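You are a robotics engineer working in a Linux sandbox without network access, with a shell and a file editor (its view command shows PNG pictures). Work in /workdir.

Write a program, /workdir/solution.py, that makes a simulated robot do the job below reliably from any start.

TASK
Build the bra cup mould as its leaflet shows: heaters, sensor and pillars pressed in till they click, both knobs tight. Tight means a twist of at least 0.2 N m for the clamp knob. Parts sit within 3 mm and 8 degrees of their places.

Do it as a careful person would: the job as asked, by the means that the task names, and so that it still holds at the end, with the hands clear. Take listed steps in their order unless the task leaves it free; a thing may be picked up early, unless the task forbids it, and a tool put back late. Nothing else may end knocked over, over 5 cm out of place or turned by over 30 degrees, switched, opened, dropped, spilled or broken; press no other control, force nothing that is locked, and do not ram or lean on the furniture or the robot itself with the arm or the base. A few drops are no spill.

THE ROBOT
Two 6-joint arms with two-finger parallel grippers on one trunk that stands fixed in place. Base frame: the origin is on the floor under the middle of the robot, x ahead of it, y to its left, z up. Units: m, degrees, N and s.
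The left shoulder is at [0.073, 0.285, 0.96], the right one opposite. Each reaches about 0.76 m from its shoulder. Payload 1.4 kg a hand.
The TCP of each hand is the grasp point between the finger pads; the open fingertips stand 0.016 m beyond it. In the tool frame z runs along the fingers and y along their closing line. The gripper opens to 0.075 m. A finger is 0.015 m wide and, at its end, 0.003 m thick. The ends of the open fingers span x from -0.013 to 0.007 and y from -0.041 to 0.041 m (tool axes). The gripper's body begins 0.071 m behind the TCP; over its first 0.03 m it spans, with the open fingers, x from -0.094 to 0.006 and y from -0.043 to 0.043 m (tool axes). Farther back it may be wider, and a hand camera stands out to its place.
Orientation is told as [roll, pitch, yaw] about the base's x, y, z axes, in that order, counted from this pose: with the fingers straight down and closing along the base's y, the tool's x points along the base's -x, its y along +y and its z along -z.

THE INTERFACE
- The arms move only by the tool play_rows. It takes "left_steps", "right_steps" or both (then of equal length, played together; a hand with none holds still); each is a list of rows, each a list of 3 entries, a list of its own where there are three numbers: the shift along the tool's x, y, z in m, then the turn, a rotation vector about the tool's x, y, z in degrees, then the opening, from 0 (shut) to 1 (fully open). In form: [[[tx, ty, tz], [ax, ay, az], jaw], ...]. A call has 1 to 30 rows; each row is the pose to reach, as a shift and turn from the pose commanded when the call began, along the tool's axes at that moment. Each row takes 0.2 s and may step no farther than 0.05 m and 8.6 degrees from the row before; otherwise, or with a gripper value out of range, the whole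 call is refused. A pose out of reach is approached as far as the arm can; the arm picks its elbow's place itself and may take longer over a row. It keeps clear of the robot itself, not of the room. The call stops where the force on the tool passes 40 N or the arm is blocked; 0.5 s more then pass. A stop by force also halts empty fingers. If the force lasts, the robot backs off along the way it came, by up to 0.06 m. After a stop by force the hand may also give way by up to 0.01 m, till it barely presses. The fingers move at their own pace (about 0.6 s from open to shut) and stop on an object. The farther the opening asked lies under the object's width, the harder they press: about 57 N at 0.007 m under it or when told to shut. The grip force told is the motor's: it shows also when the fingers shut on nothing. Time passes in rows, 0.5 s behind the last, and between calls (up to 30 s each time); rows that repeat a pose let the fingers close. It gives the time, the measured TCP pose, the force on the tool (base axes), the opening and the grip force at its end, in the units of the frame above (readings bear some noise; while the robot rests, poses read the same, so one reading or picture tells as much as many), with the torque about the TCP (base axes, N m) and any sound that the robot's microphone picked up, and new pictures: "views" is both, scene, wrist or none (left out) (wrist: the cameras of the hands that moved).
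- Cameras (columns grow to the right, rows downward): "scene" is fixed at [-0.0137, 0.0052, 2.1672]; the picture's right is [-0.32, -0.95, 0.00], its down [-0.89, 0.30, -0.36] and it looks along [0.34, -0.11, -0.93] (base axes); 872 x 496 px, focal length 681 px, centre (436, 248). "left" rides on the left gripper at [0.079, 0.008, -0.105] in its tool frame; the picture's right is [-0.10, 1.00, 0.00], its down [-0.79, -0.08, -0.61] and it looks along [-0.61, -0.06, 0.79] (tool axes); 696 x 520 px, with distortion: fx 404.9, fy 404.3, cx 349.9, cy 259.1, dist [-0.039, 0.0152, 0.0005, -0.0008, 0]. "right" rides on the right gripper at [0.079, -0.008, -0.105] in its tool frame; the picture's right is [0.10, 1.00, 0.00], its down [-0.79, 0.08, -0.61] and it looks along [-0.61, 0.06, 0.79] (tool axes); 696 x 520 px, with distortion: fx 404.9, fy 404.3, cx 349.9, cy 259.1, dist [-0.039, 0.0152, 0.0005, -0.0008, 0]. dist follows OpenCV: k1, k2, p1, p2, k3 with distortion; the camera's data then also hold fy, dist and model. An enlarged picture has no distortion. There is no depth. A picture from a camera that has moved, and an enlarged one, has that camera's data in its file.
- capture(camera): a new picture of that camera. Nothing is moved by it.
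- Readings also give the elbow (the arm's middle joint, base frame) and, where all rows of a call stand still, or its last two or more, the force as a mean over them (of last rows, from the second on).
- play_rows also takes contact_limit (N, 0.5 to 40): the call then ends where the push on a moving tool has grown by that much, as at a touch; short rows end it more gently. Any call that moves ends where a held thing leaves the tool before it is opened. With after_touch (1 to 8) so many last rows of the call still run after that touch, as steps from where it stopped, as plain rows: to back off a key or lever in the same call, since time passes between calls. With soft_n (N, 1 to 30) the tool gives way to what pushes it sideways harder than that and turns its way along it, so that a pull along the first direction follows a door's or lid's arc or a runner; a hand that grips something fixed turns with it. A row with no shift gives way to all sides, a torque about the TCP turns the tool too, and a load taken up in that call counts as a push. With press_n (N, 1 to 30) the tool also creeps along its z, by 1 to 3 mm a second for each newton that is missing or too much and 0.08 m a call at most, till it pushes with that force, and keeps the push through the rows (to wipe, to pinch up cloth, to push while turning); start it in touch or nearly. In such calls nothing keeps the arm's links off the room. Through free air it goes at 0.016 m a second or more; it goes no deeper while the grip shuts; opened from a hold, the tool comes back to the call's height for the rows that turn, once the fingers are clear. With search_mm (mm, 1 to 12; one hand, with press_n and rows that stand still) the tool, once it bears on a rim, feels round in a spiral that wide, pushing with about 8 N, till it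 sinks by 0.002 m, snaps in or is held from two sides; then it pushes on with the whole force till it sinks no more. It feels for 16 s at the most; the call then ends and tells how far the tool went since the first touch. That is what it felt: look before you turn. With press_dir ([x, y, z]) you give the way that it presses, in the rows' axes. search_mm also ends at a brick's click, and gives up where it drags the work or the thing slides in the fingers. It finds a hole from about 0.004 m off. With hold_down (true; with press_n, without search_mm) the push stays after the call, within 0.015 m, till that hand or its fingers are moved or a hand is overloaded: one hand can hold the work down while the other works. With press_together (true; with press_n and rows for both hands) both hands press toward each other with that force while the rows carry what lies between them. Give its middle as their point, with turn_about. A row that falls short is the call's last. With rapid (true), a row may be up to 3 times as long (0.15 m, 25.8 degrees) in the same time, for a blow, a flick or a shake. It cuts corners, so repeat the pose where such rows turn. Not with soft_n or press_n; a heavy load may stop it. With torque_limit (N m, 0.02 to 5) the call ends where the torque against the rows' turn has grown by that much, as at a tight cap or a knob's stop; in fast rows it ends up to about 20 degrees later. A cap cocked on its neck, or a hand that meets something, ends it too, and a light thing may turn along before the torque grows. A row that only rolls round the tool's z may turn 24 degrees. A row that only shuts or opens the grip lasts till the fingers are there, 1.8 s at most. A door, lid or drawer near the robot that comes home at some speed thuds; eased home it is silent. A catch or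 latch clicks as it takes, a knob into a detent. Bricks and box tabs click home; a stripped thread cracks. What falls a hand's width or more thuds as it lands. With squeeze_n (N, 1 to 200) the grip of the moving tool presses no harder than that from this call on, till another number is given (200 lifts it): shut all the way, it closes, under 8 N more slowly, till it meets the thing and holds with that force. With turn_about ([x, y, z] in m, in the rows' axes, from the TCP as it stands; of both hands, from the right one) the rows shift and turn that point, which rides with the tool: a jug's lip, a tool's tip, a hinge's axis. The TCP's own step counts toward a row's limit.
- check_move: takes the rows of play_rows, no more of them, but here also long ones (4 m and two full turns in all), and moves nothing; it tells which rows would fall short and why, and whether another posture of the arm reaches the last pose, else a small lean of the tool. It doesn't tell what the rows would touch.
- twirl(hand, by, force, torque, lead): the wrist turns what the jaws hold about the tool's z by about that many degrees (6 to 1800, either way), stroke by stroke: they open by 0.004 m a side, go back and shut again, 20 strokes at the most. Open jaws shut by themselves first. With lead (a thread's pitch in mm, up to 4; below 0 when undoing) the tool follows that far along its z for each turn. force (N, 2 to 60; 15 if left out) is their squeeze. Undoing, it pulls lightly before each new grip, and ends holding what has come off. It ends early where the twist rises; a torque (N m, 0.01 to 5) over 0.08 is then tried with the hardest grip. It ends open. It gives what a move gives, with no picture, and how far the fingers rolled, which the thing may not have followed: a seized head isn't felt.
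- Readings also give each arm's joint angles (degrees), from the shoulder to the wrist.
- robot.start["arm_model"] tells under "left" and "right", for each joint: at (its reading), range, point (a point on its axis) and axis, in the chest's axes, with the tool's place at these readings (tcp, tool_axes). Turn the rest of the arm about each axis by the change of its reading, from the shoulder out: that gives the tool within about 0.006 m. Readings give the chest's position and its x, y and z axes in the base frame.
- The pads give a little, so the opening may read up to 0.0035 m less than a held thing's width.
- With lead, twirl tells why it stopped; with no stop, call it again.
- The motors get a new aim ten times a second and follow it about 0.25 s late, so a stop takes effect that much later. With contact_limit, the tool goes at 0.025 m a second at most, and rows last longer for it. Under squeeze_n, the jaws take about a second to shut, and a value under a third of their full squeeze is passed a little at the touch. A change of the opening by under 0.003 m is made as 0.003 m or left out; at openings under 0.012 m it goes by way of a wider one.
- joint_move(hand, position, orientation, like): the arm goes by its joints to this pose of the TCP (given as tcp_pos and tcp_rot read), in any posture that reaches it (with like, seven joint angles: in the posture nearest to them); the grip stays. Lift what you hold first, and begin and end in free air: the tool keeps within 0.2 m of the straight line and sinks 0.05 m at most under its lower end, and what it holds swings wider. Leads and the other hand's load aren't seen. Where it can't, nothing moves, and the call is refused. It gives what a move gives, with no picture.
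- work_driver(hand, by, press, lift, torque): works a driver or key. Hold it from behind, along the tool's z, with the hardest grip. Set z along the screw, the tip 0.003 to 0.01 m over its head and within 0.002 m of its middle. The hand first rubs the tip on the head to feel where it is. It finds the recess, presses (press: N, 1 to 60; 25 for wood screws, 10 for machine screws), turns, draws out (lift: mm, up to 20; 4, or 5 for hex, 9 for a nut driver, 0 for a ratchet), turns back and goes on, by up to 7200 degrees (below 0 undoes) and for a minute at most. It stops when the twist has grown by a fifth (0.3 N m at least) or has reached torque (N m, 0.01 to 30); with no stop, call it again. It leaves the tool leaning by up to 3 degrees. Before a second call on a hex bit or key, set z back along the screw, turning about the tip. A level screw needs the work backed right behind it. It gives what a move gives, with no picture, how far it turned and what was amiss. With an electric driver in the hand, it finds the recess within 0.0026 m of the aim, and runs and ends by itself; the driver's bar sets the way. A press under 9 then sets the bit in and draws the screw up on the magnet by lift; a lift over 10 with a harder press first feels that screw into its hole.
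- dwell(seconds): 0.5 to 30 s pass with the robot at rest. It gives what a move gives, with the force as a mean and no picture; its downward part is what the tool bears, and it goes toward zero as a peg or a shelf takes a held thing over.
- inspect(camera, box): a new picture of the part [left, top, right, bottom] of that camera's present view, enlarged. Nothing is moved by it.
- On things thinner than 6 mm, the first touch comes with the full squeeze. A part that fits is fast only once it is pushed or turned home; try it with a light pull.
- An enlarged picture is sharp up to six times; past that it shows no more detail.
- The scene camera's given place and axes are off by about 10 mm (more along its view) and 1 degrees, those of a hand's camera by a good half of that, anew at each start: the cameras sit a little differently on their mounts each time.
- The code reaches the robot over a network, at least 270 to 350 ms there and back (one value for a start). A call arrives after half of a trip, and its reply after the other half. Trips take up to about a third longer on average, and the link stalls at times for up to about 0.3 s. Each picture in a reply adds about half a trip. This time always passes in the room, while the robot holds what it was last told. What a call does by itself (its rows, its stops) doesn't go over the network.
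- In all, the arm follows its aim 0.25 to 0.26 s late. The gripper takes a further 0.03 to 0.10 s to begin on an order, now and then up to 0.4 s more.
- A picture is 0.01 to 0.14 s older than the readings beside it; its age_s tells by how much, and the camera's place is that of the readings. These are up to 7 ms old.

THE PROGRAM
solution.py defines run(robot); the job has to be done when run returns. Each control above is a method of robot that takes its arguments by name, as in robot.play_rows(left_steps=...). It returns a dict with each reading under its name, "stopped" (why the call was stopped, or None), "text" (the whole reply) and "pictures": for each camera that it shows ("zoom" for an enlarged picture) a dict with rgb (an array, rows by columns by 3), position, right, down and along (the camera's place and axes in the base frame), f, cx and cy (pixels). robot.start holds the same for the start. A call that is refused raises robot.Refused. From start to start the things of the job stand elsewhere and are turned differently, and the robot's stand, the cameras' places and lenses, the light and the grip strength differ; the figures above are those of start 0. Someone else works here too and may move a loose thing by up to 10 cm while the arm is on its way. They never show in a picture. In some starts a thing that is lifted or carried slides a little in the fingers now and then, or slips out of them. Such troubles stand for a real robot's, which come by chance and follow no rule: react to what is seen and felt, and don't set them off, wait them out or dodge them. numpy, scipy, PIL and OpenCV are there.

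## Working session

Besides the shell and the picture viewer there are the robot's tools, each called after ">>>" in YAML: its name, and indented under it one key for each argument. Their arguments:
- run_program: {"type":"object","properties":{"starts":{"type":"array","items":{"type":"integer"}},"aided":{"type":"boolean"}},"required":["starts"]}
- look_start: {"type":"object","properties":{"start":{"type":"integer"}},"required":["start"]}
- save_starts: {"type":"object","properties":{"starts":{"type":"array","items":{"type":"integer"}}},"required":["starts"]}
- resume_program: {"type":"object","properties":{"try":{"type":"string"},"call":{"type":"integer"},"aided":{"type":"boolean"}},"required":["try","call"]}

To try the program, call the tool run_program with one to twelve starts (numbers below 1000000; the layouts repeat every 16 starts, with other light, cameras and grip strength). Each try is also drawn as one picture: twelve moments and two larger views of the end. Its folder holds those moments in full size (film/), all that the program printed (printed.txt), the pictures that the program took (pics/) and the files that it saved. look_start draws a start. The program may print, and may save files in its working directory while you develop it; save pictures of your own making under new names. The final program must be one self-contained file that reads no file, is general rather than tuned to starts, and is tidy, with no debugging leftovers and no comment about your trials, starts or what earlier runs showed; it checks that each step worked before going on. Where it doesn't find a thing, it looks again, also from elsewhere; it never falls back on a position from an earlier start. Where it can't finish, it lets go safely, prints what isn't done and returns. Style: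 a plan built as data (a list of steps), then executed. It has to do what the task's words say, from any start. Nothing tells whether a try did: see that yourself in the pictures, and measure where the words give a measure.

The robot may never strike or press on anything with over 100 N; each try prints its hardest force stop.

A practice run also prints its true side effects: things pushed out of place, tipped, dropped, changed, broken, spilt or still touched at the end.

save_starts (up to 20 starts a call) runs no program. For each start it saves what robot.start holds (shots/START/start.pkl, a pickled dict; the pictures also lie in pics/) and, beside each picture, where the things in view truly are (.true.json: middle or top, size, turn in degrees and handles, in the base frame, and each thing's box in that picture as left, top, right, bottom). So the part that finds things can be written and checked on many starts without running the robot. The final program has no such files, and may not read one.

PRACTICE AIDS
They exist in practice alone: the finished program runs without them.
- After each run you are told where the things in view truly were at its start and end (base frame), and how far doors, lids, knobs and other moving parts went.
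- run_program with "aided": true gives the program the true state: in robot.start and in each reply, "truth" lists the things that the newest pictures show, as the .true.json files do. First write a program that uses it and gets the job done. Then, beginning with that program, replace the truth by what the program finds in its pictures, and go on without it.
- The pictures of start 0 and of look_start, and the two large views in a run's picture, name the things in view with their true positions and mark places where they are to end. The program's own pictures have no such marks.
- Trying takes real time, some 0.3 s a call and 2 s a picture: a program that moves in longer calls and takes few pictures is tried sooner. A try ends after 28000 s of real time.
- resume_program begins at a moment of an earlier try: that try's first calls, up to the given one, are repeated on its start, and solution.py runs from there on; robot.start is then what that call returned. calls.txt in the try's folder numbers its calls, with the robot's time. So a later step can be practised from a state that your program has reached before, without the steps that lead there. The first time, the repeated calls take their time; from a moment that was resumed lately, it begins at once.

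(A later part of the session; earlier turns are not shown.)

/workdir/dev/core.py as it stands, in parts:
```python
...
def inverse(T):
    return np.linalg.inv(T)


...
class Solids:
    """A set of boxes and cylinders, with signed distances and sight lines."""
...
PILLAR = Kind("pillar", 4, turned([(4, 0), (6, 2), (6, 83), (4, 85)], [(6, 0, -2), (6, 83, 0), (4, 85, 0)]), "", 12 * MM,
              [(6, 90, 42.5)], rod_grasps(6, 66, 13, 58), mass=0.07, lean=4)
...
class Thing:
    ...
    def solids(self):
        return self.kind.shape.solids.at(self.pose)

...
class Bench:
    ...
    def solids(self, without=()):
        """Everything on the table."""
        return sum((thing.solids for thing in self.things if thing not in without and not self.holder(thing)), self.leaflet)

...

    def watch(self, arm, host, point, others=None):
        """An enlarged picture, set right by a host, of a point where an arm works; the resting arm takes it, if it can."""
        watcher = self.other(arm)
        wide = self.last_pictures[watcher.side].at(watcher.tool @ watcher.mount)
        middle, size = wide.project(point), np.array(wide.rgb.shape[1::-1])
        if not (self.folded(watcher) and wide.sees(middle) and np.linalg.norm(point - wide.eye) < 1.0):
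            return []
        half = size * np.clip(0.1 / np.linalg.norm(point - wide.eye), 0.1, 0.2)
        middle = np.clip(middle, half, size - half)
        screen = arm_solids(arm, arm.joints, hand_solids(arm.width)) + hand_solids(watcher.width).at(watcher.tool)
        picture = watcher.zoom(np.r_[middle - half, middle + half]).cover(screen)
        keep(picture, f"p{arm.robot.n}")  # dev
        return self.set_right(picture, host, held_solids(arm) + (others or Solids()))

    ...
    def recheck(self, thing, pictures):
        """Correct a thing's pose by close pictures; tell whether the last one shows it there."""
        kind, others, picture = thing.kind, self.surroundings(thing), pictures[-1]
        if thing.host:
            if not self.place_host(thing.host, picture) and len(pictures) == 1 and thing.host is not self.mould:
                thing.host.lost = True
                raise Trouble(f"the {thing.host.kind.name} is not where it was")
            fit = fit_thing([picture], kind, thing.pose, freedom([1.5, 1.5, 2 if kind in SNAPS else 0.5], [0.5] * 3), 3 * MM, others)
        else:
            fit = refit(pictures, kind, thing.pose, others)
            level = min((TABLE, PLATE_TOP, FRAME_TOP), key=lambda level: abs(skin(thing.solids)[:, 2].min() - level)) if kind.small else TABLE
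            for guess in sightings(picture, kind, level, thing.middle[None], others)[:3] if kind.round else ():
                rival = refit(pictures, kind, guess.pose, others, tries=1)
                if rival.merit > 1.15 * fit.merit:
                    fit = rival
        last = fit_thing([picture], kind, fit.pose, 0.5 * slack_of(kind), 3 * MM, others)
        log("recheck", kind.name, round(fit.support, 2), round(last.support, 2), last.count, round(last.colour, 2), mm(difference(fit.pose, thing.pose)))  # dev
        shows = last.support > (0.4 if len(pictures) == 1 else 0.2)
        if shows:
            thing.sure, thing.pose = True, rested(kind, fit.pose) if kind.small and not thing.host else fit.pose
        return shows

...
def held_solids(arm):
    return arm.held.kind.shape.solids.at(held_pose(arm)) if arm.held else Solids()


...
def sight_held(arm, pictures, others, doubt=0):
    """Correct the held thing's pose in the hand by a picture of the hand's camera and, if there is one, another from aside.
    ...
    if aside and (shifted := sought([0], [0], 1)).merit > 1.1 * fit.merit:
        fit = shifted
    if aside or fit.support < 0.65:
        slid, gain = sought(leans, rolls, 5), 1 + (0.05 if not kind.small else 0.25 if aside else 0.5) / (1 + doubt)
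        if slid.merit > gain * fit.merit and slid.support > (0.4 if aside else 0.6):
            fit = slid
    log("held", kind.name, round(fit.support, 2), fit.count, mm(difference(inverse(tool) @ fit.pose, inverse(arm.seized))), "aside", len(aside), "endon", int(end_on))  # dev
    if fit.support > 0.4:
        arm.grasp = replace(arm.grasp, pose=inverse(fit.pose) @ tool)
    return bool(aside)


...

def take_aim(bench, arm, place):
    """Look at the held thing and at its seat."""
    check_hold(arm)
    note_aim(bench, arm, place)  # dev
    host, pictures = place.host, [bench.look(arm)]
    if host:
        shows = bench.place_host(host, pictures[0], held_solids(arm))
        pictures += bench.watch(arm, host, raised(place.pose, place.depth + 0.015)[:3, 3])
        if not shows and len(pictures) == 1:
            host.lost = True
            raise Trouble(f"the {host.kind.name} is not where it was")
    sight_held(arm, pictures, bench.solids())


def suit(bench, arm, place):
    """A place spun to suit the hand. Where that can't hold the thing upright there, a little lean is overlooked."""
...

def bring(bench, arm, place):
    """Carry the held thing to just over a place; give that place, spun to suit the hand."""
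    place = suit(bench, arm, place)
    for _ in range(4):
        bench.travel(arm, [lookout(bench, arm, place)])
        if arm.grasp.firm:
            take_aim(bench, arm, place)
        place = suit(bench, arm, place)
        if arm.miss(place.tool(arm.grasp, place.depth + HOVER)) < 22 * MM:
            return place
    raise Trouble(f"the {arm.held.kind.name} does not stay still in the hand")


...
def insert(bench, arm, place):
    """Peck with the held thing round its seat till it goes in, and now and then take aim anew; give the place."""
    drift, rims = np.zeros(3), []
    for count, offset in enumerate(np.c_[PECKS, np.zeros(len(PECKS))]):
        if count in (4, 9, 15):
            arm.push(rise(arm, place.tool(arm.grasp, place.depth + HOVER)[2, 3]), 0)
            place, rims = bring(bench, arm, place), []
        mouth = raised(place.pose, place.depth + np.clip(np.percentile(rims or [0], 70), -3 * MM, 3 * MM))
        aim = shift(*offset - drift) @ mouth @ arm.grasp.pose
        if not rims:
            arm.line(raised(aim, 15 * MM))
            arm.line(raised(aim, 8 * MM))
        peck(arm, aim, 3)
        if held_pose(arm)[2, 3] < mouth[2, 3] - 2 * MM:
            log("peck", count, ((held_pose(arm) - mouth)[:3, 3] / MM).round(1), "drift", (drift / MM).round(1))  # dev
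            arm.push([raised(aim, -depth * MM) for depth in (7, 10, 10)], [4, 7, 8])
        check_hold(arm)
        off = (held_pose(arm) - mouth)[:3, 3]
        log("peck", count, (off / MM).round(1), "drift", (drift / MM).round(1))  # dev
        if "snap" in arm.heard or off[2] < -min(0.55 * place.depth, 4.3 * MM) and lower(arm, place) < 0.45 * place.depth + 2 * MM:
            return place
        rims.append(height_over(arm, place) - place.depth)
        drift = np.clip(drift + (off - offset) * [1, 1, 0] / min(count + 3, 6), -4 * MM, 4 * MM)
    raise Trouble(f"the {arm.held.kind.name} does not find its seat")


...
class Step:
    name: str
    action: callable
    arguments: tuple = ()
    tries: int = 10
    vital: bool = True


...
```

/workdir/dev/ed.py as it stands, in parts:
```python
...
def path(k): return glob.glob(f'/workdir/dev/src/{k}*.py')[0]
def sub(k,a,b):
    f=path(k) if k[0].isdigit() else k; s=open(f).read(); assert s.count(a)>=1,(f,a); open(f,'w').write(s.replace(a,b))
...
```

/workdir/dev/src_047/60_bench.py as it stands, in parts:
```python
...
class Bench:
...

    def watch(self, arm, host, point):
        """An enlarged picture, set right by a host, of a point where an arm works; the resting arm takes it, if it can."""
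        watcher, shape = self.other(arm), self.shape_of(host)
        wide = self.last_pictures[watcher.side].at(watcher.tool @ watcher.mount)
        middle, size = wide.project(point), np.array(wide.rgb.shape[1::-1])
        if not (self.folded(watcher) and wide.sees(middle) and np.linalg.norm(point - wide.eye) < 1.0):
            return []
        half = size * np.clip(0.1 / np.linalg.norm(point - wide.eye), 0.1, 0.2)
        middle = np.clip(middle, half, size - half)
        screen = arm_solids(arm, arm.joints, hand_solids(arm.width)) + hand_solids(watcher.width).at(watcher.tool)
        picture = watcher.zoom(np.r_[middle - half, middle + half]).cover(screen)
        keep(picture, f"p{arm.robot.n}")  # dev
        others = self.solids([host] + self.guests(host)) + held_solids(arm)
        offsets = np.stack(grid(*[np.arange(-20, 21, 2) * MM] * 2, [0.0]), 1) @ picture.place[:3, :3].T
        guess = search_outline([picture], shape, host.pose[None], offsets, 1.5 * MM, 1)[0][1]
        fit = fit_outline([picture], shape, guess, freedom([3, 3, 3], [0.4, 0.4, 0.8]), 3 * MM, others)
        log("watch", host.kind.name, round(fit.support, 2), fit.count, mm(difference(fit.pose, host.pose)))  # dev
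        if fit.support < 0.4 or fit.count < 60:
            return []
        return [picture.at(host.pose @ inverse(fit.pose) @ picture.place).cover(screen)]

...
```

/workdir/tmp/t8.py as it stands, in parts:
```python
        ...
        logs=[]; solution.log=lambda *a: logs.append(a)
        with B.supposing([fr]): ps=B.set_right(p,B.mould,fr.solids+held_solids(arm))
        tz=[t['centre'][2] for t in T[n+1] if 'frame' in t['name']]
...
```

```bash
cd /workdir; cat dev/src/00_head.py dev/src/40_models.py dev/src/45_finding.py
```

```text
"""Builds the bra cup mould of the leaflet with two soft arms.

The world frame is the robot's base frame, levelled on the mould's plate. All lengths are in
metres and all angles in radians. Poses are 4 x 4 matrices, or stacks of them.
"""
import contextlib
import itertools
from dataclasses import dataclass, field, replace
from functools import cached_property, lru_cache

import cv2
import numpy as np
from scipy.optimize import least_squares
from scipy.spatial import cKDTree
from scipy.spatial.transform import Rotation

MM = 0.001
DEG = np.pi / 180
TABLE = 0.74
X, Y, Z = np.eye(3)


class Trouble(Exception):
    """A step did not work as meant."""
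# ------------------------------------------------------------------ the parts


def rectangle(x, y, z):
    corners = [(x, y, z), (-x, y, z), (-x, -y, z), (x, -y, z)]
    return list(zip(corners, corners[1:] + corners[:1]))


def slab(x, y, z, holes=(), dark=1):
    """A block from its half sizes and its range in z, with (x, y, radius) holes; all in mm."""
    x, y, z = x * MM, y * MM, np.multiply(z, MM)
    return Shape(box((-x, x), (-y, y), z), [(a * MM, b * MM, z[1], r * MM, dark, 0) for a, b, r in holes],
                 lines=rectangle(x, y, z[1]))


def turned(profile, rings):
    """A round body from its (radius, z) profile and the (radius, z, bevel) rings that show, in mm."""
    shape = Shape(Solids(), [np.multiply((0, 0, z, r, 0, bevel), MM) for r, z, bevel in rings])
    for (r0, z0), (r1, z1) in itertools.pairwise(np.multiply(profile, MM)):
        if z1 > z0 + 2.5 * MM:
            shape.cones.append((0, 0, z0, r0, z1, r1))
        if z1 > z0:
            steps = np.linspace((r0, z0), (r1, z1), int(abs(r1 - r0) / (4 * MM)) + 2)
            for low, high in itertools.pairwise(steps):
                shape.solids += cylinder(min(low[0], high[0]), (low[1], high[1]))
    return shape


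def headed(pin, head):
    """A pin with a head, from their radii in mm."""
    return turned([(pin - 0.7, 0), (pin, 1), (pin, 17), (head, 17), (head, 35.5), (head - 1.4, 37)],
                  [(pin, 0, -0.9), (pin, 17, 0), (head, 17, 0), (head, 37, 1.4)])


@dataclass
class Grasp:
    """The tool's pose on a part, the width held, the opening beforehand and a cost.

    A grasp that is not firm serves only to move a part over the table.
    """
    pose: np.ndarray
    width: float
    opening: float
    cost: float = 0.0
    firm: bool = True


def pinch(at, lean, bite, width, cost=0.0, play=16):
    """Fingers that lean about their closing line and reach past a point by bite; in mm and degrees."""
    T = at @ tool_axes(0, lean * DEG) @ shift(-1.0 * MM, 0, (bite - 16) * MM)
    return Grasp(T, width * MM, min((width + play) * MM, FULL_OPENING), cost)


def low_bite(depth, tilt):
    """The bite that takes the fingertips' lowest corner a depth below the point, at a tilt."""
    return (depth - 6 * abs(np.sin(tilt * DEG))) / np.cos(tilt * DEG)


def rod_grasps(radius, height, bite, lying_height):
    """Grasps of a round part: from above while it stands, and by the fingertips while it lies."""
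    grasps = []
    for play, cost in ((16, 0.0), (9, 0.4)):
        grasps += [pinch(shift(z=height * MM), lean, bite, 2 * radius, cost, play) for lean in (-30, -15, 0, 15, 30, 40, 50, 58)]
        grasps += [pinch(shift(z=lying_height * MM), lean, low_bite(radius - 1.2, abs(lean) - 90), 2 * radius, cost + 0.3, play)
                   for lean in (-115, -90, -65, -45, -37, 56, 70, 90, 115, 143)]
    return grasps


def rest_pose(height, tilt, spot):
    """A part tilted by some degrees, with the point spot of its axis at a height; in mm."""
    return shift(z=height * MM) @ rot("y", tilt * DEG) @ shift(z=-spot * MM)


@dataclass(eq=False)
class Kind:
    """A kind of thing: how it looks, how it may lie about and how it may be held.

    tint names its colour and size is how wide that shows. rests tell its poses on a level surface, and
    symmetry by how many degrees it may be turned about its axis. patch is a part of it by whose colour
    it is told from other things: that colour, and a radius and two heights in mm. lean is by how many
    degrees it may lean and still go into a seat.
    """
    name: str
    count: int
    shape: Shape
    tint: str
    size: float
    rests: list
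    grasps: list = field(default_factory=list)
    squeeze: float = 200
    mass: float = 0.0
    symmetry: int = 15
    patch: tuple = ()
    lean: int = 8

    @property
    def round(self):
        return self.symmetry < 180

    @property
    def small(self):
        return self.size < 0.03

    @property
    def middle(self):
        return self.rests[0][2] * MM

    @property
    def radius(self):
        return self.shape.solids.halves[:, 0].max()

    @property
    def length(self):
        return np.max(self.shape.solids.poses[:, 2, 3] + self.shape.solids.halves[:, 2])

    @property
    def spread(self):
        """How widely and in what steps its outline is sought round a first guess, in mm."""
        return (32, 4) if not self.tint else (4.5, 2.25) if self.small else (20, 5) if self.round else (72, 8)

    def looks(self, pictures, point):
        """The pictures and the shape by which it is sought at a point: from near, a spring's coil would mislead."""
        if self is SPRING and min(picture.pixel_size(point) for picture in pictures) < 0.65 * MM:
            return [picture.blue_things for picture in pictures], SPRING_SHADOW
        return pictures, self.shape

    @property
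    def spins(self):
        return rot("z", np.arange(0, 360, self.symmetry) * DEG)


PLATE_TOP = TABLE + 21 * MM
FRAME_TOP = PLATE_TOP + 52 * MM
PILLAR_HOLES = [(62, 122), (62, -122), (-62, 122), (-62, -122)]
HEATER_HOLES = [(66, 64), (66, -64), (-66, 64), (-66, -64)]
DIE_HOLES = [(0, -64), (0, 64)]
SENSOR_HOLES = [(-30, 0)]
STUDS = [(62, 0), (-62, 0)]
PLATE_HOLES = [(*at, radius) for holes, radius in ((PILLAR_HOLES, 6), (HEATER_HOLES, 5.1), (DIE_HOLES, 15.2), (SENSOR_HOLES, 3.1))
               for at in holes]
STUD = turned([(4, 0), (4, 65), (3, 66)], [(4, 66, 1)])
PLATE = Kind("plate", 1, slab(80, 138, (-21, 0), PLATE_HOLES).plus(STUD, (62 * MM, 0, 0)).plus(STUD, (-62 * MM, 0, 0)), "", 0.16,
             [(21, 0, 0)], symmetry=360)
HEATER = Kind("heater", 4, headed(5, 8), "white", 14 * MM,
              [(8, 90, 27), (10, 180, 27)], rod_grasps(8, 29, 6, 27), patch=("brass", 3, 3, 15))
SENSOR = Kind("sensor", 1, headed(3, 6.5), "yellow", 12 * MM,
              [(6.5, 90, 27), (10, 180, 27)], rod_grasps(6.5, 29, 6, 27), patch=("yellow", 4, 19, 35))
PILLAR = Kind("pillar", 4, turned([(4, 0), (6, 2), (6, 83), (4, 85)], [(6, 0, -2), (6, 83, 0), (4, 85, 0)]), "", 12 * MM,
              [(6, 90, 42.5)], rod_grasps(6, 66, 13, 58), mass=0.07, lean=4)
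SPRING = Kind("spring", 4, turned([(10, 0), (10, 46)], [(10, 0, 0), (10, 46, 0), (6.6, 46, 0)]), "blue", 18 * MM,
              [(23, 0, 23), (10, 90, 23)], rod_grasps(10, 35, 9, 30), squeeze=25, patch=("blue", 8, 3, 44), lean=12)
SPRING_SHADOW = replace(turned([(9.8, 2), (9.8, 43)], [(9.8, 2, 0), (9.8, 43, 0)]), shadow=True)
KNOB = Kind("knob", 2, turned([(9, 0), (9, 4), (14, 4), (14, 14)], [(14, 4, 0), (14, 14, 0), (4.3, 14, 0)]), "black", 22 * MM,
            [(10, 0, 10)], [pinch(shift(z=11 * MM), lean, low_bite(9, lean), 28, cost, play)
                           for play, cost in ((16, 0.0), (9, 0.4)) for lean in (-20, -10, 0, 10, 20, 30, 36, 40, 42, 44, 47, 53)],
            patch=("dark", 9, 6, 12), lean=4)
DIE = Kind("die", 2, turned([(14.7, 0), (14.7, 11), (26, 14.5), (41, 27.5), (49.5, 41), (52, 56)], [(52, 56, 0), (46.8, 56, 0)]), "steel", 0.07,
           [(30, 0, 28), (40, 0, 28), (31, 22, 28), (30, 43, 28)],
           [pinch(shift(0, side * 48 * MM, 48 * MM) @ rot("x", -side * 10 * DEG), lean, 10, 7, max(0, -1 - lean / 10), 20)
            for side in (-1, 1) for lean in range(-40, 51, 10)], mass=0.2, lean=20)
FRAME_HOLES = [(*at, radius) for holes, radius in ((PILLAR_HOLES, 6.5), (STUDS, 4.9), (DIE_HOLES, 48.4)) for at in holes]
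FRAME = Kind("frame", 1, slab(80, 138, (0, 6), FRAME_HOLES, 0).plus(slab(23, 7.5, (6, 28)), (0, 0, 0)), "red", 0.16,
             [(6, 0, 6), (18, 0, 6)],
             [pinch(shift(z=19 * MM) @ rot("z", turn * DEG), lean, low_bite(10, lean), width, cost)
              for turn, width, cost in ((0, 15, 0.0), (90, 46, 0.3)) for lean in range(-30, 51, 10)], mass=0.4, symmetry=180, lean=4)
RACK_PILLARS = [(35, y) for y in (100, 50, 0, -50)]
RACK_HOLES = {HEATER: [(-35, y) for y in (100, 50, 0, -50)], SENSOR: [(0, -100)], PILLAR: RACK_PILLARS}
RACK = Kind("rack", 1, slab(60, 125, (-22, 0), [(*at, 6.15) for at in RACK_HOLES[HEATER]] + [(0, -100, 4.1)]), "wood", 0.12,
            [(22, 0, 0)], symmetry=360)
DIE_RACK = Kind("die rack", 1, slab(41, 120, (-22, 0), [(0, -70, 16.5), (0, 70, 16.5)]), "wood", 0.07,
                [(22, 0, 0)], symmetry=360)
# Seats in a host: their places, the height of the part's lowest tip there and how deep it goes, in mm.
SEATS = {(PLATE, HEATER): (HEATER_HOLES, -17, 17), (PLATE, SENSOR): (SENSOR_HOLES, -17, 17),
         (PLATE, PILLAR): (PILLAR_HOLES, -16, 16), (PLATE, DIE): (DIE_HOLES, -10, 10),
         (PLATE, SPRING): (PILLAR_HOLES, 0, 69), (PLATE, FRAME): ([(0, 0)], 46, 23), (PLATE, KNOB): (STUDS, 59.5, 7),
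         (RACK, HEATER): (RACK_HOLES[HEATER], -17, 17), (RACK, SENSOR): (RACK_HOLES[SENSOR], -17, 17),
         (RACK, PILLAR): (RACK_PILLARS, -17.5, 17.5), (DIE_RACK, DIE): ([(0, -70), (0, 70)], -10, 10)}
SNAPS = (HEATER, SENSOR, PILLAR)
PARTS = (HEATER, SENSOR, PILLAR, DIE, SPRING, FRAME, KNOB)

# The leaflet stands on the middle of its foot. Its edges and ruled lines run between (y, z) ends, in mm.
LEAFLET_SETBACK, TABLE_DEPTH = 0.385, 0.595
LEAFLET_LEAN = rot("y", 29.5 * DEG)
LEAFLET_LINES = ([[(y, low), (y, 260)] for y, low in ((-210, 0), (-101, 96), (0, 8), (101, 96), (210, 0))]
                 + [[(-210, z), (210, z)] for z in (0, 96, 185)] + [[(-41, 12), (-41, 80)], [(-41, 80), (-158, 80)]])
LEAFLET = Shape(box((0, 0.15), (-0.21, 0.21), (0, 0.3)).at(LEAFLET_LEAN),
                lines=[apply(LEAFLET_LEAN, np.c_[[0, 0], ends] * MM) for ends in LEAFLET_LINES])
# What the arms keep off round the table, seen from the plate: other work, a shelf and a column.
NEIGHBOURS = (box((-0.4, 0.5), (-1.3, -0.69), (-0.1, 0.19)) + box((0.37, 0.9), (-1.3, 1.0), (-0.1, 0.2))
              + box((-0.035, 0.6), (0.535, 1.0), (-0.7, 1.2)))
WIDE_LEAFLET = box((0, 0.15), (-0.28, 0.28), (0, 0.3)).at(shift(0.11, 0, -0.021) @ LEAFLET_LEAN)
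TRUNK = box((-0.3, 0.1), (-0.1, 0.1), (0.0, 1.6)) + cylinder(0.08, (0.9, 1.04), 0.06, 0.3) + cylinder(0.08, (0.9, 1.04), 0.06, -0.3)
# ------------------------------------------------------------------ finding things

PLAIN = 1.45  # the merit of a fit above which it hardly ever is a mistake


def overhead(picture, height, step):
    """Pixels of a grid on a level plane round the picture's middle, and which of them show."""
    middle = picture.on_level(picture.centre * [1, 0.7], height)
    middle = picture.eye + (middle - picture.eye) * min(1.0, 0.5 / np.linalg.norm(middle - picture.eye))
    radius = np.clip(1.1 * np.linalg.norm(middle - picture.eye), 0.15, 0.32)
    x, y = np.meshgrid(*[np.arange(v - radius, v + radius, step) for v in middle[:2]])
    points = np.stack([x, y, np.full(x.shape, height)], -1)
    pixels = picture.project(points)
    steep = picture.eye[2] - height > 0.3 * np.linalg.norm(points - picture.eye, axis=2)
    return points, pixels, picture.sees(pixels) & steep & (picture.sample(picture.clear, pixels) > 0)


def tint_amount(tone, tint):
    """How much of a tint each tone has, counted from the table's: 1 is just enough."""
    red, green, blue = np.moveaxis(tone, -1, 0)
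    return np.clip({"blue": (blue - red) / 0.35,
                    "yellow": (green - blue - np.abs(red - green)) / 0.35,
                    "brass": (red - blue) / 0.06,
                    "red": (red - green - np.abs(green - blue)) / 0.2,
                    "steel": np.minimum(blue - red, 0.1) / 0.06,
                    "wood": np.minimum(red - green, green - blue) / 0.07,
                    "dark": -np.maximum(red, blue) / 0.25}[tint], 0, 2.5)


def tint_map(tone, shown, tint):
    """How much each pixel has of a tint; white and black are told from what lies round them."""
    if tint not in ("white", "black"):
        return tint_amount(tone, tint)
    light = tone.mean(2)
    coarse = np.where(shown, light, np.median(light[shown]))[::3, ::3]
    around = cv2.medianBlur(np.clip(128 + 60 * coarse, 0, 255).astype(np.uint8), 15)
    contrast = light - (cv2.resize(around, light.shape[::-1]) - 128.0) / 60
    colourless = np.abs(tone[..., 0] - tone[..., 2]) < 0.25
    return colourless * np.clip(contrast / (0.1 if tint == "white" else -0.4), -1, 2.5)


def colour_share(pictures, kind, T, others):
    """The least share of a part's patch that has its colour, in those pictures that show enough of it."""
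    tint, radius, low, high = kind.patch
    angles, heights = grid(np.arange(0, 360, 45) * DEG, np.linspace(low, high, 7))
    points = apply(T, np.c_[radius * np.cos(angles), radius * np.sin(angles), heights] * MM)
    head = cylinder(kind.radius, ((high + 2) * MM, kind.length)).at(T) if kind is HEATER else Solids()
    shares = []
    for picture in pictures:
        pixels = picture.project(points)
        pixels = pixels[picture.sees(pixels) & ~(others + head + picture.screen).hide(points, picture.eye, -0.9 * MM)]
        if len(pixels) > 0.25 * len(points):
            shares.append(np.mean(tint_amount(picture.sample(picture.tone, pixels[None]) - picture.table_tone, tint) > 1))
    return min(shares, default=np.nan)


def fit_thing(pictures, kind, start, twists, reach, others):
    """Fit a thing's outline; a fit that lies on the wrong colour has no support."""
    fit = fit_outline(*kind.looks(pictures, start[:3, 3]), start, twists, reach, others)
    if kind.patch:
        fit.colour = colour_share(pictures, kind, fit.pose, others)
        fit.support *= not fit.colour < 0.4
    return fit


def seeds(picture, kind, level):
    """Points at which a thing of this kind may show: by its colour, or else all over."""
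    step = max(kind.size / 12, 1.2 * MM)
    points, pixels, shown = overhead(picture, level + kind.rests[0][0] * MM, step)
    if not shown.any():
        return np.zeros((0, 3))
    if not kind.tint:
        every = int(0.06 / step)
        return points[::every, ::every][cv2.dilate(shown.astype(np.uint8), disc(every // 3))[::every, ::every] > 0]
    amount = shown * tint_map(picture.sample(picture.tone, pixels) - picture.table_tone, shown, kind.tint)
    amount = cv2.GaussianBlur(amount.astype(np.float32), (0, 0), 0.3 * kind.size / step)
    if kind is DIE:
        return points[::7, ::7][amount[::7, ::7] > 0.6]
    peaks = (amount > 0.7) & (amount >= cv2.dilate(amount, disc(int(0.9 * kind.size / step))))
    return points[peaks][np.argsort(-amount[peaks])]


def slack_of(kind, scale=1.0):
    """How far a thing's pose may be off from where it was thought to lie."""
    if kind is DIE:
        return freedom([4 * scale] * 3, [6 * scale] * 3)
    if kind.round:
        return freedom([3 * scale, 3 * scale, 1.0], [0.5, 0.5, 6 * scale])
    return freedom([4 * scale, 4 * scale, 3 if kind is FRAME else 1.5], [2 if kind is FRAME else 0.3] * 2 + [2 * scale])


def nearest_rest(kind, T):
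    return min(kind.rests, key=lambda rest: abs(np.cos(rest[1] * DEG) - T[2, 2]))


def rested(kind, T):
    """The pose nearest to T in which a small part lies or stands flat on the table or on the mould."""
    height, tilt, spot = nearest_rest(kind, T)
    x, y, z = (T @ shift(z=spot * MM))[:3, 3]
    level = min((TABLE, PLATE_TOP, FRAME_TOP), key=lambda level: abs(z - height * MM - level))
    return shift(x, y, level) @ rot("z", np.arctan2(T[1, 2], T[0, 2])) @ rest_pose(height, tilt, spot)


def refit(pictures, kind, start, others, scale=1.0, tries=4):
    """The best of a few fits of a thing that lies near a pose."""
    twists, chance = slack_of(kind, scale), np.random.default_rng(0)
    best = fit_thing(pictures, kind, start, twists, 5 * MM * scale, others)
    for _ in range(tries - 1):
        nudged = moved(best.pose, twists @ chance.normal(size=6) * [1, 1, kind is DIE, kind is DIE, kind is DIE, 1])
        best = max(best, fit_thing(pictures, kind, nudged, twists, 3 * MM, others), key=lambda fit: fit.support)
    return best


def sightings(picture, kind, level, points, others):
    """Fits of things of a kind that rest on a level near some points, the best first."""
    spread, step = kind.spread
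    offsets = np.stack(grid(*[np.arange(-spread, spread + 1e-6, step) * MM] * 2, [0.0]), 1)
    guesses = []
    for pixel in picture.project(points):
        poses = []
        for height, tilt, spot in kind.rests:
            headings = np.arange(0, 360, 4 if not kind.round else 15 if tilt % 180 else 360) * DEG
            place = picture.on_level(pixel, level + height * MM)
            poses += list(shift(*place[:2], level) @ rot("z", headings) @ rest_pose(height, tilt, spot))
        guesses += search_outline(*kind.looks([picture], place), poses, offsets, 0.7 * step * MM, 3)
    guesses.sort(key=lambda guess: -guess[0])
    fits = [fit_thing([picture], kind, T, slack_of(kind), 1.2 * step * MM, others)
            for score, T in guesses[:3 * kind.count + 6] if score > 0.15]
    return sorted(fits, key=lambda fit: -fit.merit)


@dataclass(eq=False)
class Thing:
    """A thing on the bench, with the merit of its sighting; it is sure once seen plainly, and lost when no longer there.

    It may sit in a host; it is placed in its seat of the mould, and then done.
    """
    kind: Kind
    pose: np.ndarray
    merit: float = 0.0
    host: "Thing" = None
    sure: bool = False
    placed: bool = False
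    done: bool = False
    lost: bool = False

    @property
    def solids(self):
        return self.kind.shape.solids.at(self.pose)

    @property
    def middle(self):
        return (self.pose @ shift(z=self.kind.middle))[:3, 3]


@dataclass(eq=False)
class Place:
    """Where a thing may be put, on the table or so deep into a host, and what that costs."""
    local: np.ndarray
    depth: float = 0.0
    host: Thing = None
    cost: float = 0.0

    @property
    def pose(self):
        return self.host.pose @ self.local if self.host else self.local

    def spun(self, spin):
        return replace(self, local=self.local @ spin)

    def tool(self, grasp, height=0.0):
        return raised(self.pose @ grasp.pose, height)
```

```bash
cd /workdir; for r in runs/047_start*; do echo $r; grep -h '^STEP' $r/log.txt | tail -1; done; grep -h '^STEP' runs/047_start6/log.txt; cat dev/sim.py | head -120; nproc; free -m
```

```text
runs/047_start1
STEP fit knob 1 of 2 767 cpu 402 wall 4181 MB 233 579
runs/047_start10
STEP fit knob 1 of 2 743 cpu 417 wall 4139 MB 237 491
runs/047_start13
STEP fit spring 3 of 4 811 cpu 337 wall 4006 MB 237 402
runs/047_start3
STEP fit knob 1 of 2 1057 cpu 307 wall 5095 MB 243 468
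runs/047_start5
STEP fit knob 1 of 2 1007 cpu 297 wall 4848 MB 278 409
runs/047_start6
STEP fit knob 1 of 2 843 cpu 289 wall 4063 MB 240 411
runs/047_start7
STEP fit knob 1 of 2 907 cpu 429 wall 4890 MB 220 404
runs/047_start8
STEP fit spring 1 of 4 477 cpu 378 wall 2813 MB 263 450
STEP find the plate 0 cpu 1 wall 0 MB 101 101
STEP find the parts 49 cpu 13 wall 216 MB 198 204
STEP fetch the parts that lie out of the way 152 cpu 88 wall 936 MB 239 265
STEP fit heater 1 of 4 152 cpu 90 wall 938 MB 239 265
STEP fit heater 2 of 4 192 cpu 98 wall 1141 MB 265 358
STEP fit heater 3 of 4 240 cpu 115 wall 1414 MB 223 358
STEP fit heater 4 of 4 279 cpu 128 wall 1627 MB 223 411
STEP fit sensor 1 of 1 326 cpu 141 wall 1868 MB 272 411
STEP fit pillar 1 of 4 374 cpu 147 wall 2078 MB 236 411
STEP fit die 1 of 2 493 cpu 228 wall 2664 MB 239 411
STEP fit die 2 of 2 514 cpu 232 wall 2744 MB 239 411
STEP fit spring 1 of 4 535 cpu 239 wall 2845 MB 239 411
STEP fit spring 2 of 4 554 cpu 241 wall 2917 MB 239 411
STEP fit frame 1 of 1 805 cpu 283 wall 3909 MB 240 411
STEP fit knob 1 of 2 843 cpu 289 wall 4063 MB 240 411
"""offline planning run: things are teleported, but routes and views are planned"""
import sys; sys.path[:0]=['/workdir/dev']
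from world import *
import solution as S
OUT=[]
def goto(B,arm,qs,opening):
    for q in qs[:6]:
        if route(arm,arm.joints,q,B.obstacles(arm),laden_balls(arm,opening),B.chance) is not None:
            for _ in range(3): arm.motors=arm.motors+q-arm.joints; arm.command=arm.motors.copy()
            return
    raise Trouble('no free way')
def steer(B,arm,goals,opening): goto(B,arm,goals,opening); arm.opening=arm.width=opening
def to(arm,T): q=arm.reach(T); arm.motors=q.copy(); arm.command=q.copy()
ROUTES=True
def fake_carry(B,leg):
    t,arm=leg.thing,leg.arm; tool=t.pose@leg.spin@leg.grasp.pose
    if ROUTES:
        B.view(arm,t,0.17+t.kind.size,like=arm.reach(tool@BACK)); B.travel(arm,[arm.reach(tool@BACK)],leg.grasp.opening)
        to(arm,raised(tool,sunk_depth(t)+HOVER)); arm.held,arm.grasp,arm.width=t,leg.grasp,leg.grasp.width; arm.opening=0.0
        try: B.travel(arm,[lookout(B,arm,leg.place)])
        finally: arm.held=None
        to(arm,leg.place.tool(leg.grasp)@BACK); arm.width=arm.opening=leg.grasp.opening
    t.pose,t.host=leg.place.pose,leg.place.host
    if leg.last and t.host is B.mould: t.done=True
    w={None:'t',PLATE:'P' if t.done else 'p',RACK:'r',DIE_RACK:'d'}[t.host and t.host.kind]
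    OUT.append(f"{t.kind.name[:2]}{arm.side[0] if leg.grasp.firm else arm.side[0].upper()}>{w}"+(f'({leg.cost:.0f})' if leg.cost>5.5 and leg.last or leg.cost>11 else ''))
    if t.kind is KNOB and t.done: OUT.append(f'[{len(plan_strokes(B,t)[2])}]')
    return leg.last
def fake_drag(B,leg,way):
    r=leg.thing.host; B.set_pose(r,dragged(r.pose,leg.thing.middle,way)); OUT.append(f'DRAG{(way[:2]/MM).round()}')
S.carry=fake_carry; S.drag=fake_drag; Bench.steer=steer; Bench.look=lambda *a:None; S.recover=lambda B:setattr(B,'troubled',False)
def note(B,step,e): OUT.append(f'!![{step.name}: {e}]'); dump(B,f'/workdir/tmp/fail{B.name}.pkl')
S.note_trouble=note; S.print=lambda *a:None
def random_layout(seed):
    g=np.random.default_rng(seed); L=LAY[seed%16]; things=[(k,T) for k,T in L['things'] if not k.small]; B=bench_of(seed,dict(L,things=things))
    for k in (HEATER,SENSOR,SPRING,KNOB):
        for _ in range(k.count):
            for _ in range(999):
                o=LAY[g.integers(16)]; c=[T for kk,T in o['things'] if kk.small]; p=(L['plate']@inverse(o['plate'])@c[g.integers(len(c))])[:3,3]+g.normal(size=3)*.03
                t=Thing(k,shift(*p[:2],TABLE)@rot('z',g.uniform(0,7))@rest_pose(*k.rests[0]))
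                if B.on_table(p[None],.02)[0] and min(np.linalg.norm(t.middle[:2]-a.base[:2,3]) for a in B.arms)<.705 and (B.solids()+box((0,.3),(-.21,.21),(0,.1)).at(L['leaflet'])).distance(skin(t.solids)).min()>.008: break
            B.things.append(t); things.append((k,t.pose))
    return dict(L,things=things)
def play(s):
    OUT.clear(); B=bench_of(s,random_layout(s) if s>=16 else None); B.name=s; t0=time.time(); ok=True
    for step in PLAN[2:]:
        if not S.attempt(B,replace(step,tries=2)): ok=False; break
    o=' '.join(OUT)
    import re
    print(s,'ok' if ok else 'FAIL',len([x for x in OUT if '>' in x]),'legs',f'{time.time()-t0:.0f}s',re.sub(r'\b(pi|di|sp)[rl]>P ','',o+' '),flush=True)
if __name__=='__main__':
    if 'v' in sys.argv: S.log=print
    if 'q' in sys.argv: ROUTES=False
    for s in sys.argv[1:]:
        if s.isdigit(): play(int(s))
2
               total        used        free      shared  buff/cache   available
Mem:            3984         349        3557          13         323        3634
Swap:              0           0           0
```

```bash
cd /workdir; cat > tmp/e1.py <<'EOF'
import sys; sys.path.insert(0,'/workdir/dev')
from ed import *
sub('80','''        arm.grasp = replace(arm.grasp, pose=inverse(fit.pose) @ tool)
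    return bool(aside)
''','''        arm.grasp = replace(arm.grasp, pose=inverse(fit.pose) @ tool)
''')
sub('80','def take_aim(bench, arm, place):','def take_aim(bench, arm, place, doubt):')
sub('80','''    sight_held(arm, pictures, bench.solids())


def suit''','''    sight_held(arm, pictures, bench.solids(), doubt)


def suit''')
sub('80','def bring(bench, arm, place):','def bring(bench, arm, place, doubt=0):')
sub('80','            take_aim(bench, arm, place)\n','            take_aim(bench, arm, place, doubt)\n')
sub('80','place, rims = bring(bench, arm, place), []','place, rims = bring(bench, arm, place, count // 4), []')
sub('60','def watch(self, arm, host, point, others=None):','def watch(self, arm, host, point):')
sub('60','held_solids(arm) + (others or Solids()))','held_solids(arm))')
sub('60','''        shows = last.support > (0.4 if len(pictures) == 1 else 0.2)
''','''        shows = last.support > (0.4 if len(pictures) == 1 else 0.2)
        if kind is PILLAR and not thing.sure:
            shows = last.support > 0.7 and last.count > 60
''')
sub('90','    tries: int = 10','    tries: int = 15')
EOF
python3 tmp/e1.py; cat dev/ed.py; grep -h '^recheck pillar' runs/047_start*/log.txt | awk '{print $3,$4,$5}' | sort -n | head -20; cat dev/src/20_picture.py | sed -n 1,140p
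```

```text
import glob
def path(k): return glob.glob(f'/workdir/dev/src/{k}*.py')[0]
def sub(k,a,b):
    f=path(k) if k[0].isdigit() else k; s=open(f).read(); assert s.count(a)>=1,(f,a); open(f,'w').write(s.replace(a,b))
def cut(k,a,b,new):
    """replace from the start of a up to (not including) b; b=None is the end"""
    f=path(k) if k[0].isdigit() else k; s=open(f).read(); i=s.index(a); j=s.index(b,i+1) if b else len(s); open(f,'w').write(s[:i]+new+s[j:])
0.0 0.0 100
0.0 0.0 100
0.0 0.0 100
0.0 0.0 100
0.0 0.0 101
0.0 0.0 101
0.0 0.0 102
0.0 0.0 102
0.0 0.0 104
0.0 0.0 109
0.0 0.0 33
0.0 0.0 34
0.0 0.0 37
0.0 0.0 37
0.0 0.0 38
0.0 0.0 55
0.0 0.0 55
0.0 0.0 71
0.0 0.0 82
0.0 0.0 90
# ------------------------------------------------------------------ pictures and outline fitting

EDGE = 0.012


def given_place(data):
    """The camera's pose as the robot tells it."""
    axes = np.stack([data["right"], data["down"], data["along"]], 1)
    return pose(data["position"], Rotation.from_matrix(axes).as_matrix())


class Picture:
    """A pinhole picture, the pose of its camera in the world and the tone in which that shows the table."""

    def __init__(self, rgb, f, centre, place, table_tone=None):
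        self.rgb, self.f, self.centre, self.place, self.table_tone = rgb, f, np.array(centre, float), place, table_tone
        self.screen = Solids()
        self.clear = np.pad(np.ones(np.subtract(rgb.shape[:2], 8), np.uint8), 4)

    @classmethod
    def of(cls, data, place, table_tone):
        rgb, f = np.ascontiguousarray(data["rgb"]), data["f"]
        cx, cy = data["cx"] - 0.5, data["cy"] - 0.5
        if np.any(data.get("dist", 0)):
            lens = np.array([[f, 0, cx], [0, data.get("fy", f), cy], [0, 0, 1]])
            pinhole = np.array([[f, 0, cx], [0, f, cy], [0, 0, 1]])
            maps = cv2.initUndistortRectifyMap(lens, np.array(data["dist"], float), None, pinhole,
                                               rgb.shape[1::-1], cv2.CV_32FC1)
            rgb = cv2.remap(rgb, *maps, cv2.INTER_CUBIC, borderMode=cv2.BORDER_REPLICATE)
        return cls(rgb, f, (cx, cy), place, table_tone)

    def at(self, place):
        """This picture as taken from another place."""
        return Picture(self.rgb, self.f, self.centre, place, self.table_tone)

    @property
    @lru_cache(maxsize=5)
    def tone(self):
        return cv2.GaussianBlur(np.log(self.rgb.astype(np.float32) + 25), (0, 0), 0.8)

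    @property
    def eye(self):
        return self.place[:3, 3]

    def project(self, points):
        local = (points - self.eye) @ self.place[:3, :3]
        return local[..., :2] / np.maximum(local[..., 2:], 1e-3) * self.f + self.centre

    def sees(self, pixels):
        u, v = pixels[..., 0], pixels[..., 1]
        return (u > 4) & (v > 4) & (u < self.clear.shape[1] - 5) & (v < self.clear.shape[0] - 5)

    def on_level(self, pixels, height):
        """Where the sight lines of these pixels cross a level plane."""
        slopes = (pixels - self.centre) / self.f
        rays = np.concatenate([slopes, np.ones_like(slopes[..., :1])], -1) @ self.place[:3, :3].T
        return self.eye + rays * (height - self.eye[2]) / np.minimum(rays[..., 2:], -1e-3)

    def pixel_size(self, point):
        return max((point - self.eye) @ self.place[:3, 2], 0.7 * np.linalg.norm(point - self.eye)) / self.f

    def sample(self, image, pixels):
        """Values of an image of this picture's size at a 2-d array of pixels."""
        return cv2.remap(image, pixels.astype(np.float32), None, cv2.INTER_LINEAR,
                         borderMode=cv2.BORDER_REPLICATE)

    def edges(self, pixels, normals, signs, reach):
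        """Offset along each normal of the best edge within reach, and its strength."""
        step = 0.5
        offsets = np.arange(-np.ceil(reach / step) - 2, np.ceil(reach / step) + 3) * step
        line = pixels[:, None] + normals[:, None] * offsets[:, None]
        side = normals[:, None, ::-1] * [1.2, -1.2]
        tone = sum(self.sample(self.tone, line + k * side) for k in (-1, 0, 1)) / 3
        slope = (tone[:, 2:] - tone[:, :-2]) / (2 * step)
        strength = np.sqrt(np.mean(slope ** 2, 2))
        strength[slope.mean(2) * signs[:, None] < 0] *= 0.1
        left, middle, right = strength[:, :-2], strength[:, 1:-1], strength[:, 2:]
        offsets = offsets[2:-2]
        merit = np.sqrt(middle) * np.exp(-0.5 * (offsets / reach) ** 2)
        best = np.arange(len(pixels)), (merit * ((middle >= left) & (middle >= right))).argmax(1)
        a, b, c = left[best], middle[best], right[best]
        fine = np.clip(0.5 * (a - c) / np.minimum(a - 2 * b + c, -1e-6), -0.5, 0.5)
        gaps = offsets[best[1]] + fine * step
        found = (pixels + normals * gaps[:, None])[:, None] + side * np.array([-2, -1, 0, 1, 2])[:, None]
        tone = self.sample(self.tone, found)
        ripple = np.sqrt(np.mean((tone[:, 2:] - tone[:, :-2]) ** 2, (1, 2))) / 2.4
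        return gaps, np.maximum(b - 1.5 * ripple, 0) * ((b >= a) & (b >= c))

    def cover(self, solids):
        """Take the parts of the picture that lie behind these boxes out of sight."""
        self.screen += solids
        for T, half in zip(solids.poses, solids.halves):
            corners = apply(T, np.stack(grid(*[np.linspace(-h, h, 5) for h in half]), 1))
            corners = corners[(corners - self.eye) @ self.place[:3, 2] > 0.02]
            if len(corners):
                cv2.fillConvexPoly(self.clear, cv2.convexHull(self.project(corners).astype(np.int32)), 0)
        return self

    @cached_property
    def open_view(self):
        """Where a small thing shows whole."""
        return cv2.erode(self.clear, disc(24))

    @cached_property
    def blue_things(self):
        """This picture with nothing in it but the shadows of its blue things, with the gaps in a coil closed."""
        excess = self.tone[..., 2] - self.tone[..., 0]
        blue = cv2.morphologyEx(np.clip((excess - np.median(excess) - 0.25) / 0.3, 0, 1), cv2.MORPH_CLOSE, disc(9))
        grey = cv2.pyrDown(220 - 150 * blue).astype(np.uint8)
        return Picture(np.dstack([grey] * 3), self.f / 2, self.centre / 2, self.place).cover(self.screen)

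    @property
    @lru_cache(maxsize=3)
    def edge_ways(self):
        """For eight directions, how plainly an edge runs that way, from 0 to 100."""
        across, down = (cv2.Sobel(self.tone, -1, *order) / 8 for order in ((1, 0), (0, 1)))
        xx, xy, yy = (cv2.transform(a * b, np.full((1, 3), 1 / 3)) for a, b in ((across, across), (across, down), (down, down)))
        strength = 100 * np.clip(np.sqrt(xx + yy) / (3 * EDGE), 0, 1)
        ways = np.float32([(np.cos(k * np.pi / 8), np.sin(k * np.pi / 8)) for k in range(8)])
        return [(strength * cv2.pow((s * s * xx - 2 * s * c * xy + c * c * yy) / (xx + yy + 1e-9), 8)).astype(np.uint8) for c, s in ways]


@lru_cache(maxsize=4)
def edge_maps(picture, slack):
    """For eight directions, how much more plainly than others an edge runs that way within some pixels."""
    maps = np.array([sum(cv2.dilate(way, disc(r)) for r in (slack // 2, slack)) // 2 for way in picture.edge_ways])
    return (maps.view(np.int8) - (maps.sum(0, np.int16) // 16).astype(np.int8)) * picture.clear.view(np.int8)


def disc(radius):
    return cv2.getStructuringElement(cv2.MORPH_ELLIPSE, (2 * radius + 1, 2 * radius + 1))


@dataclass
class Shape:
    """A body: solids that fill it and the lines that show in pictures.

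    rings are (x, y, z, radius, sign, bevel) about the z axis, with sign 1 where they are darker inside.
    cones are (x, y, z0, radius0, z1, radius1) and show by their flanks. lines are pairs of points.
    Of a shadow only the outer edge shows.
```

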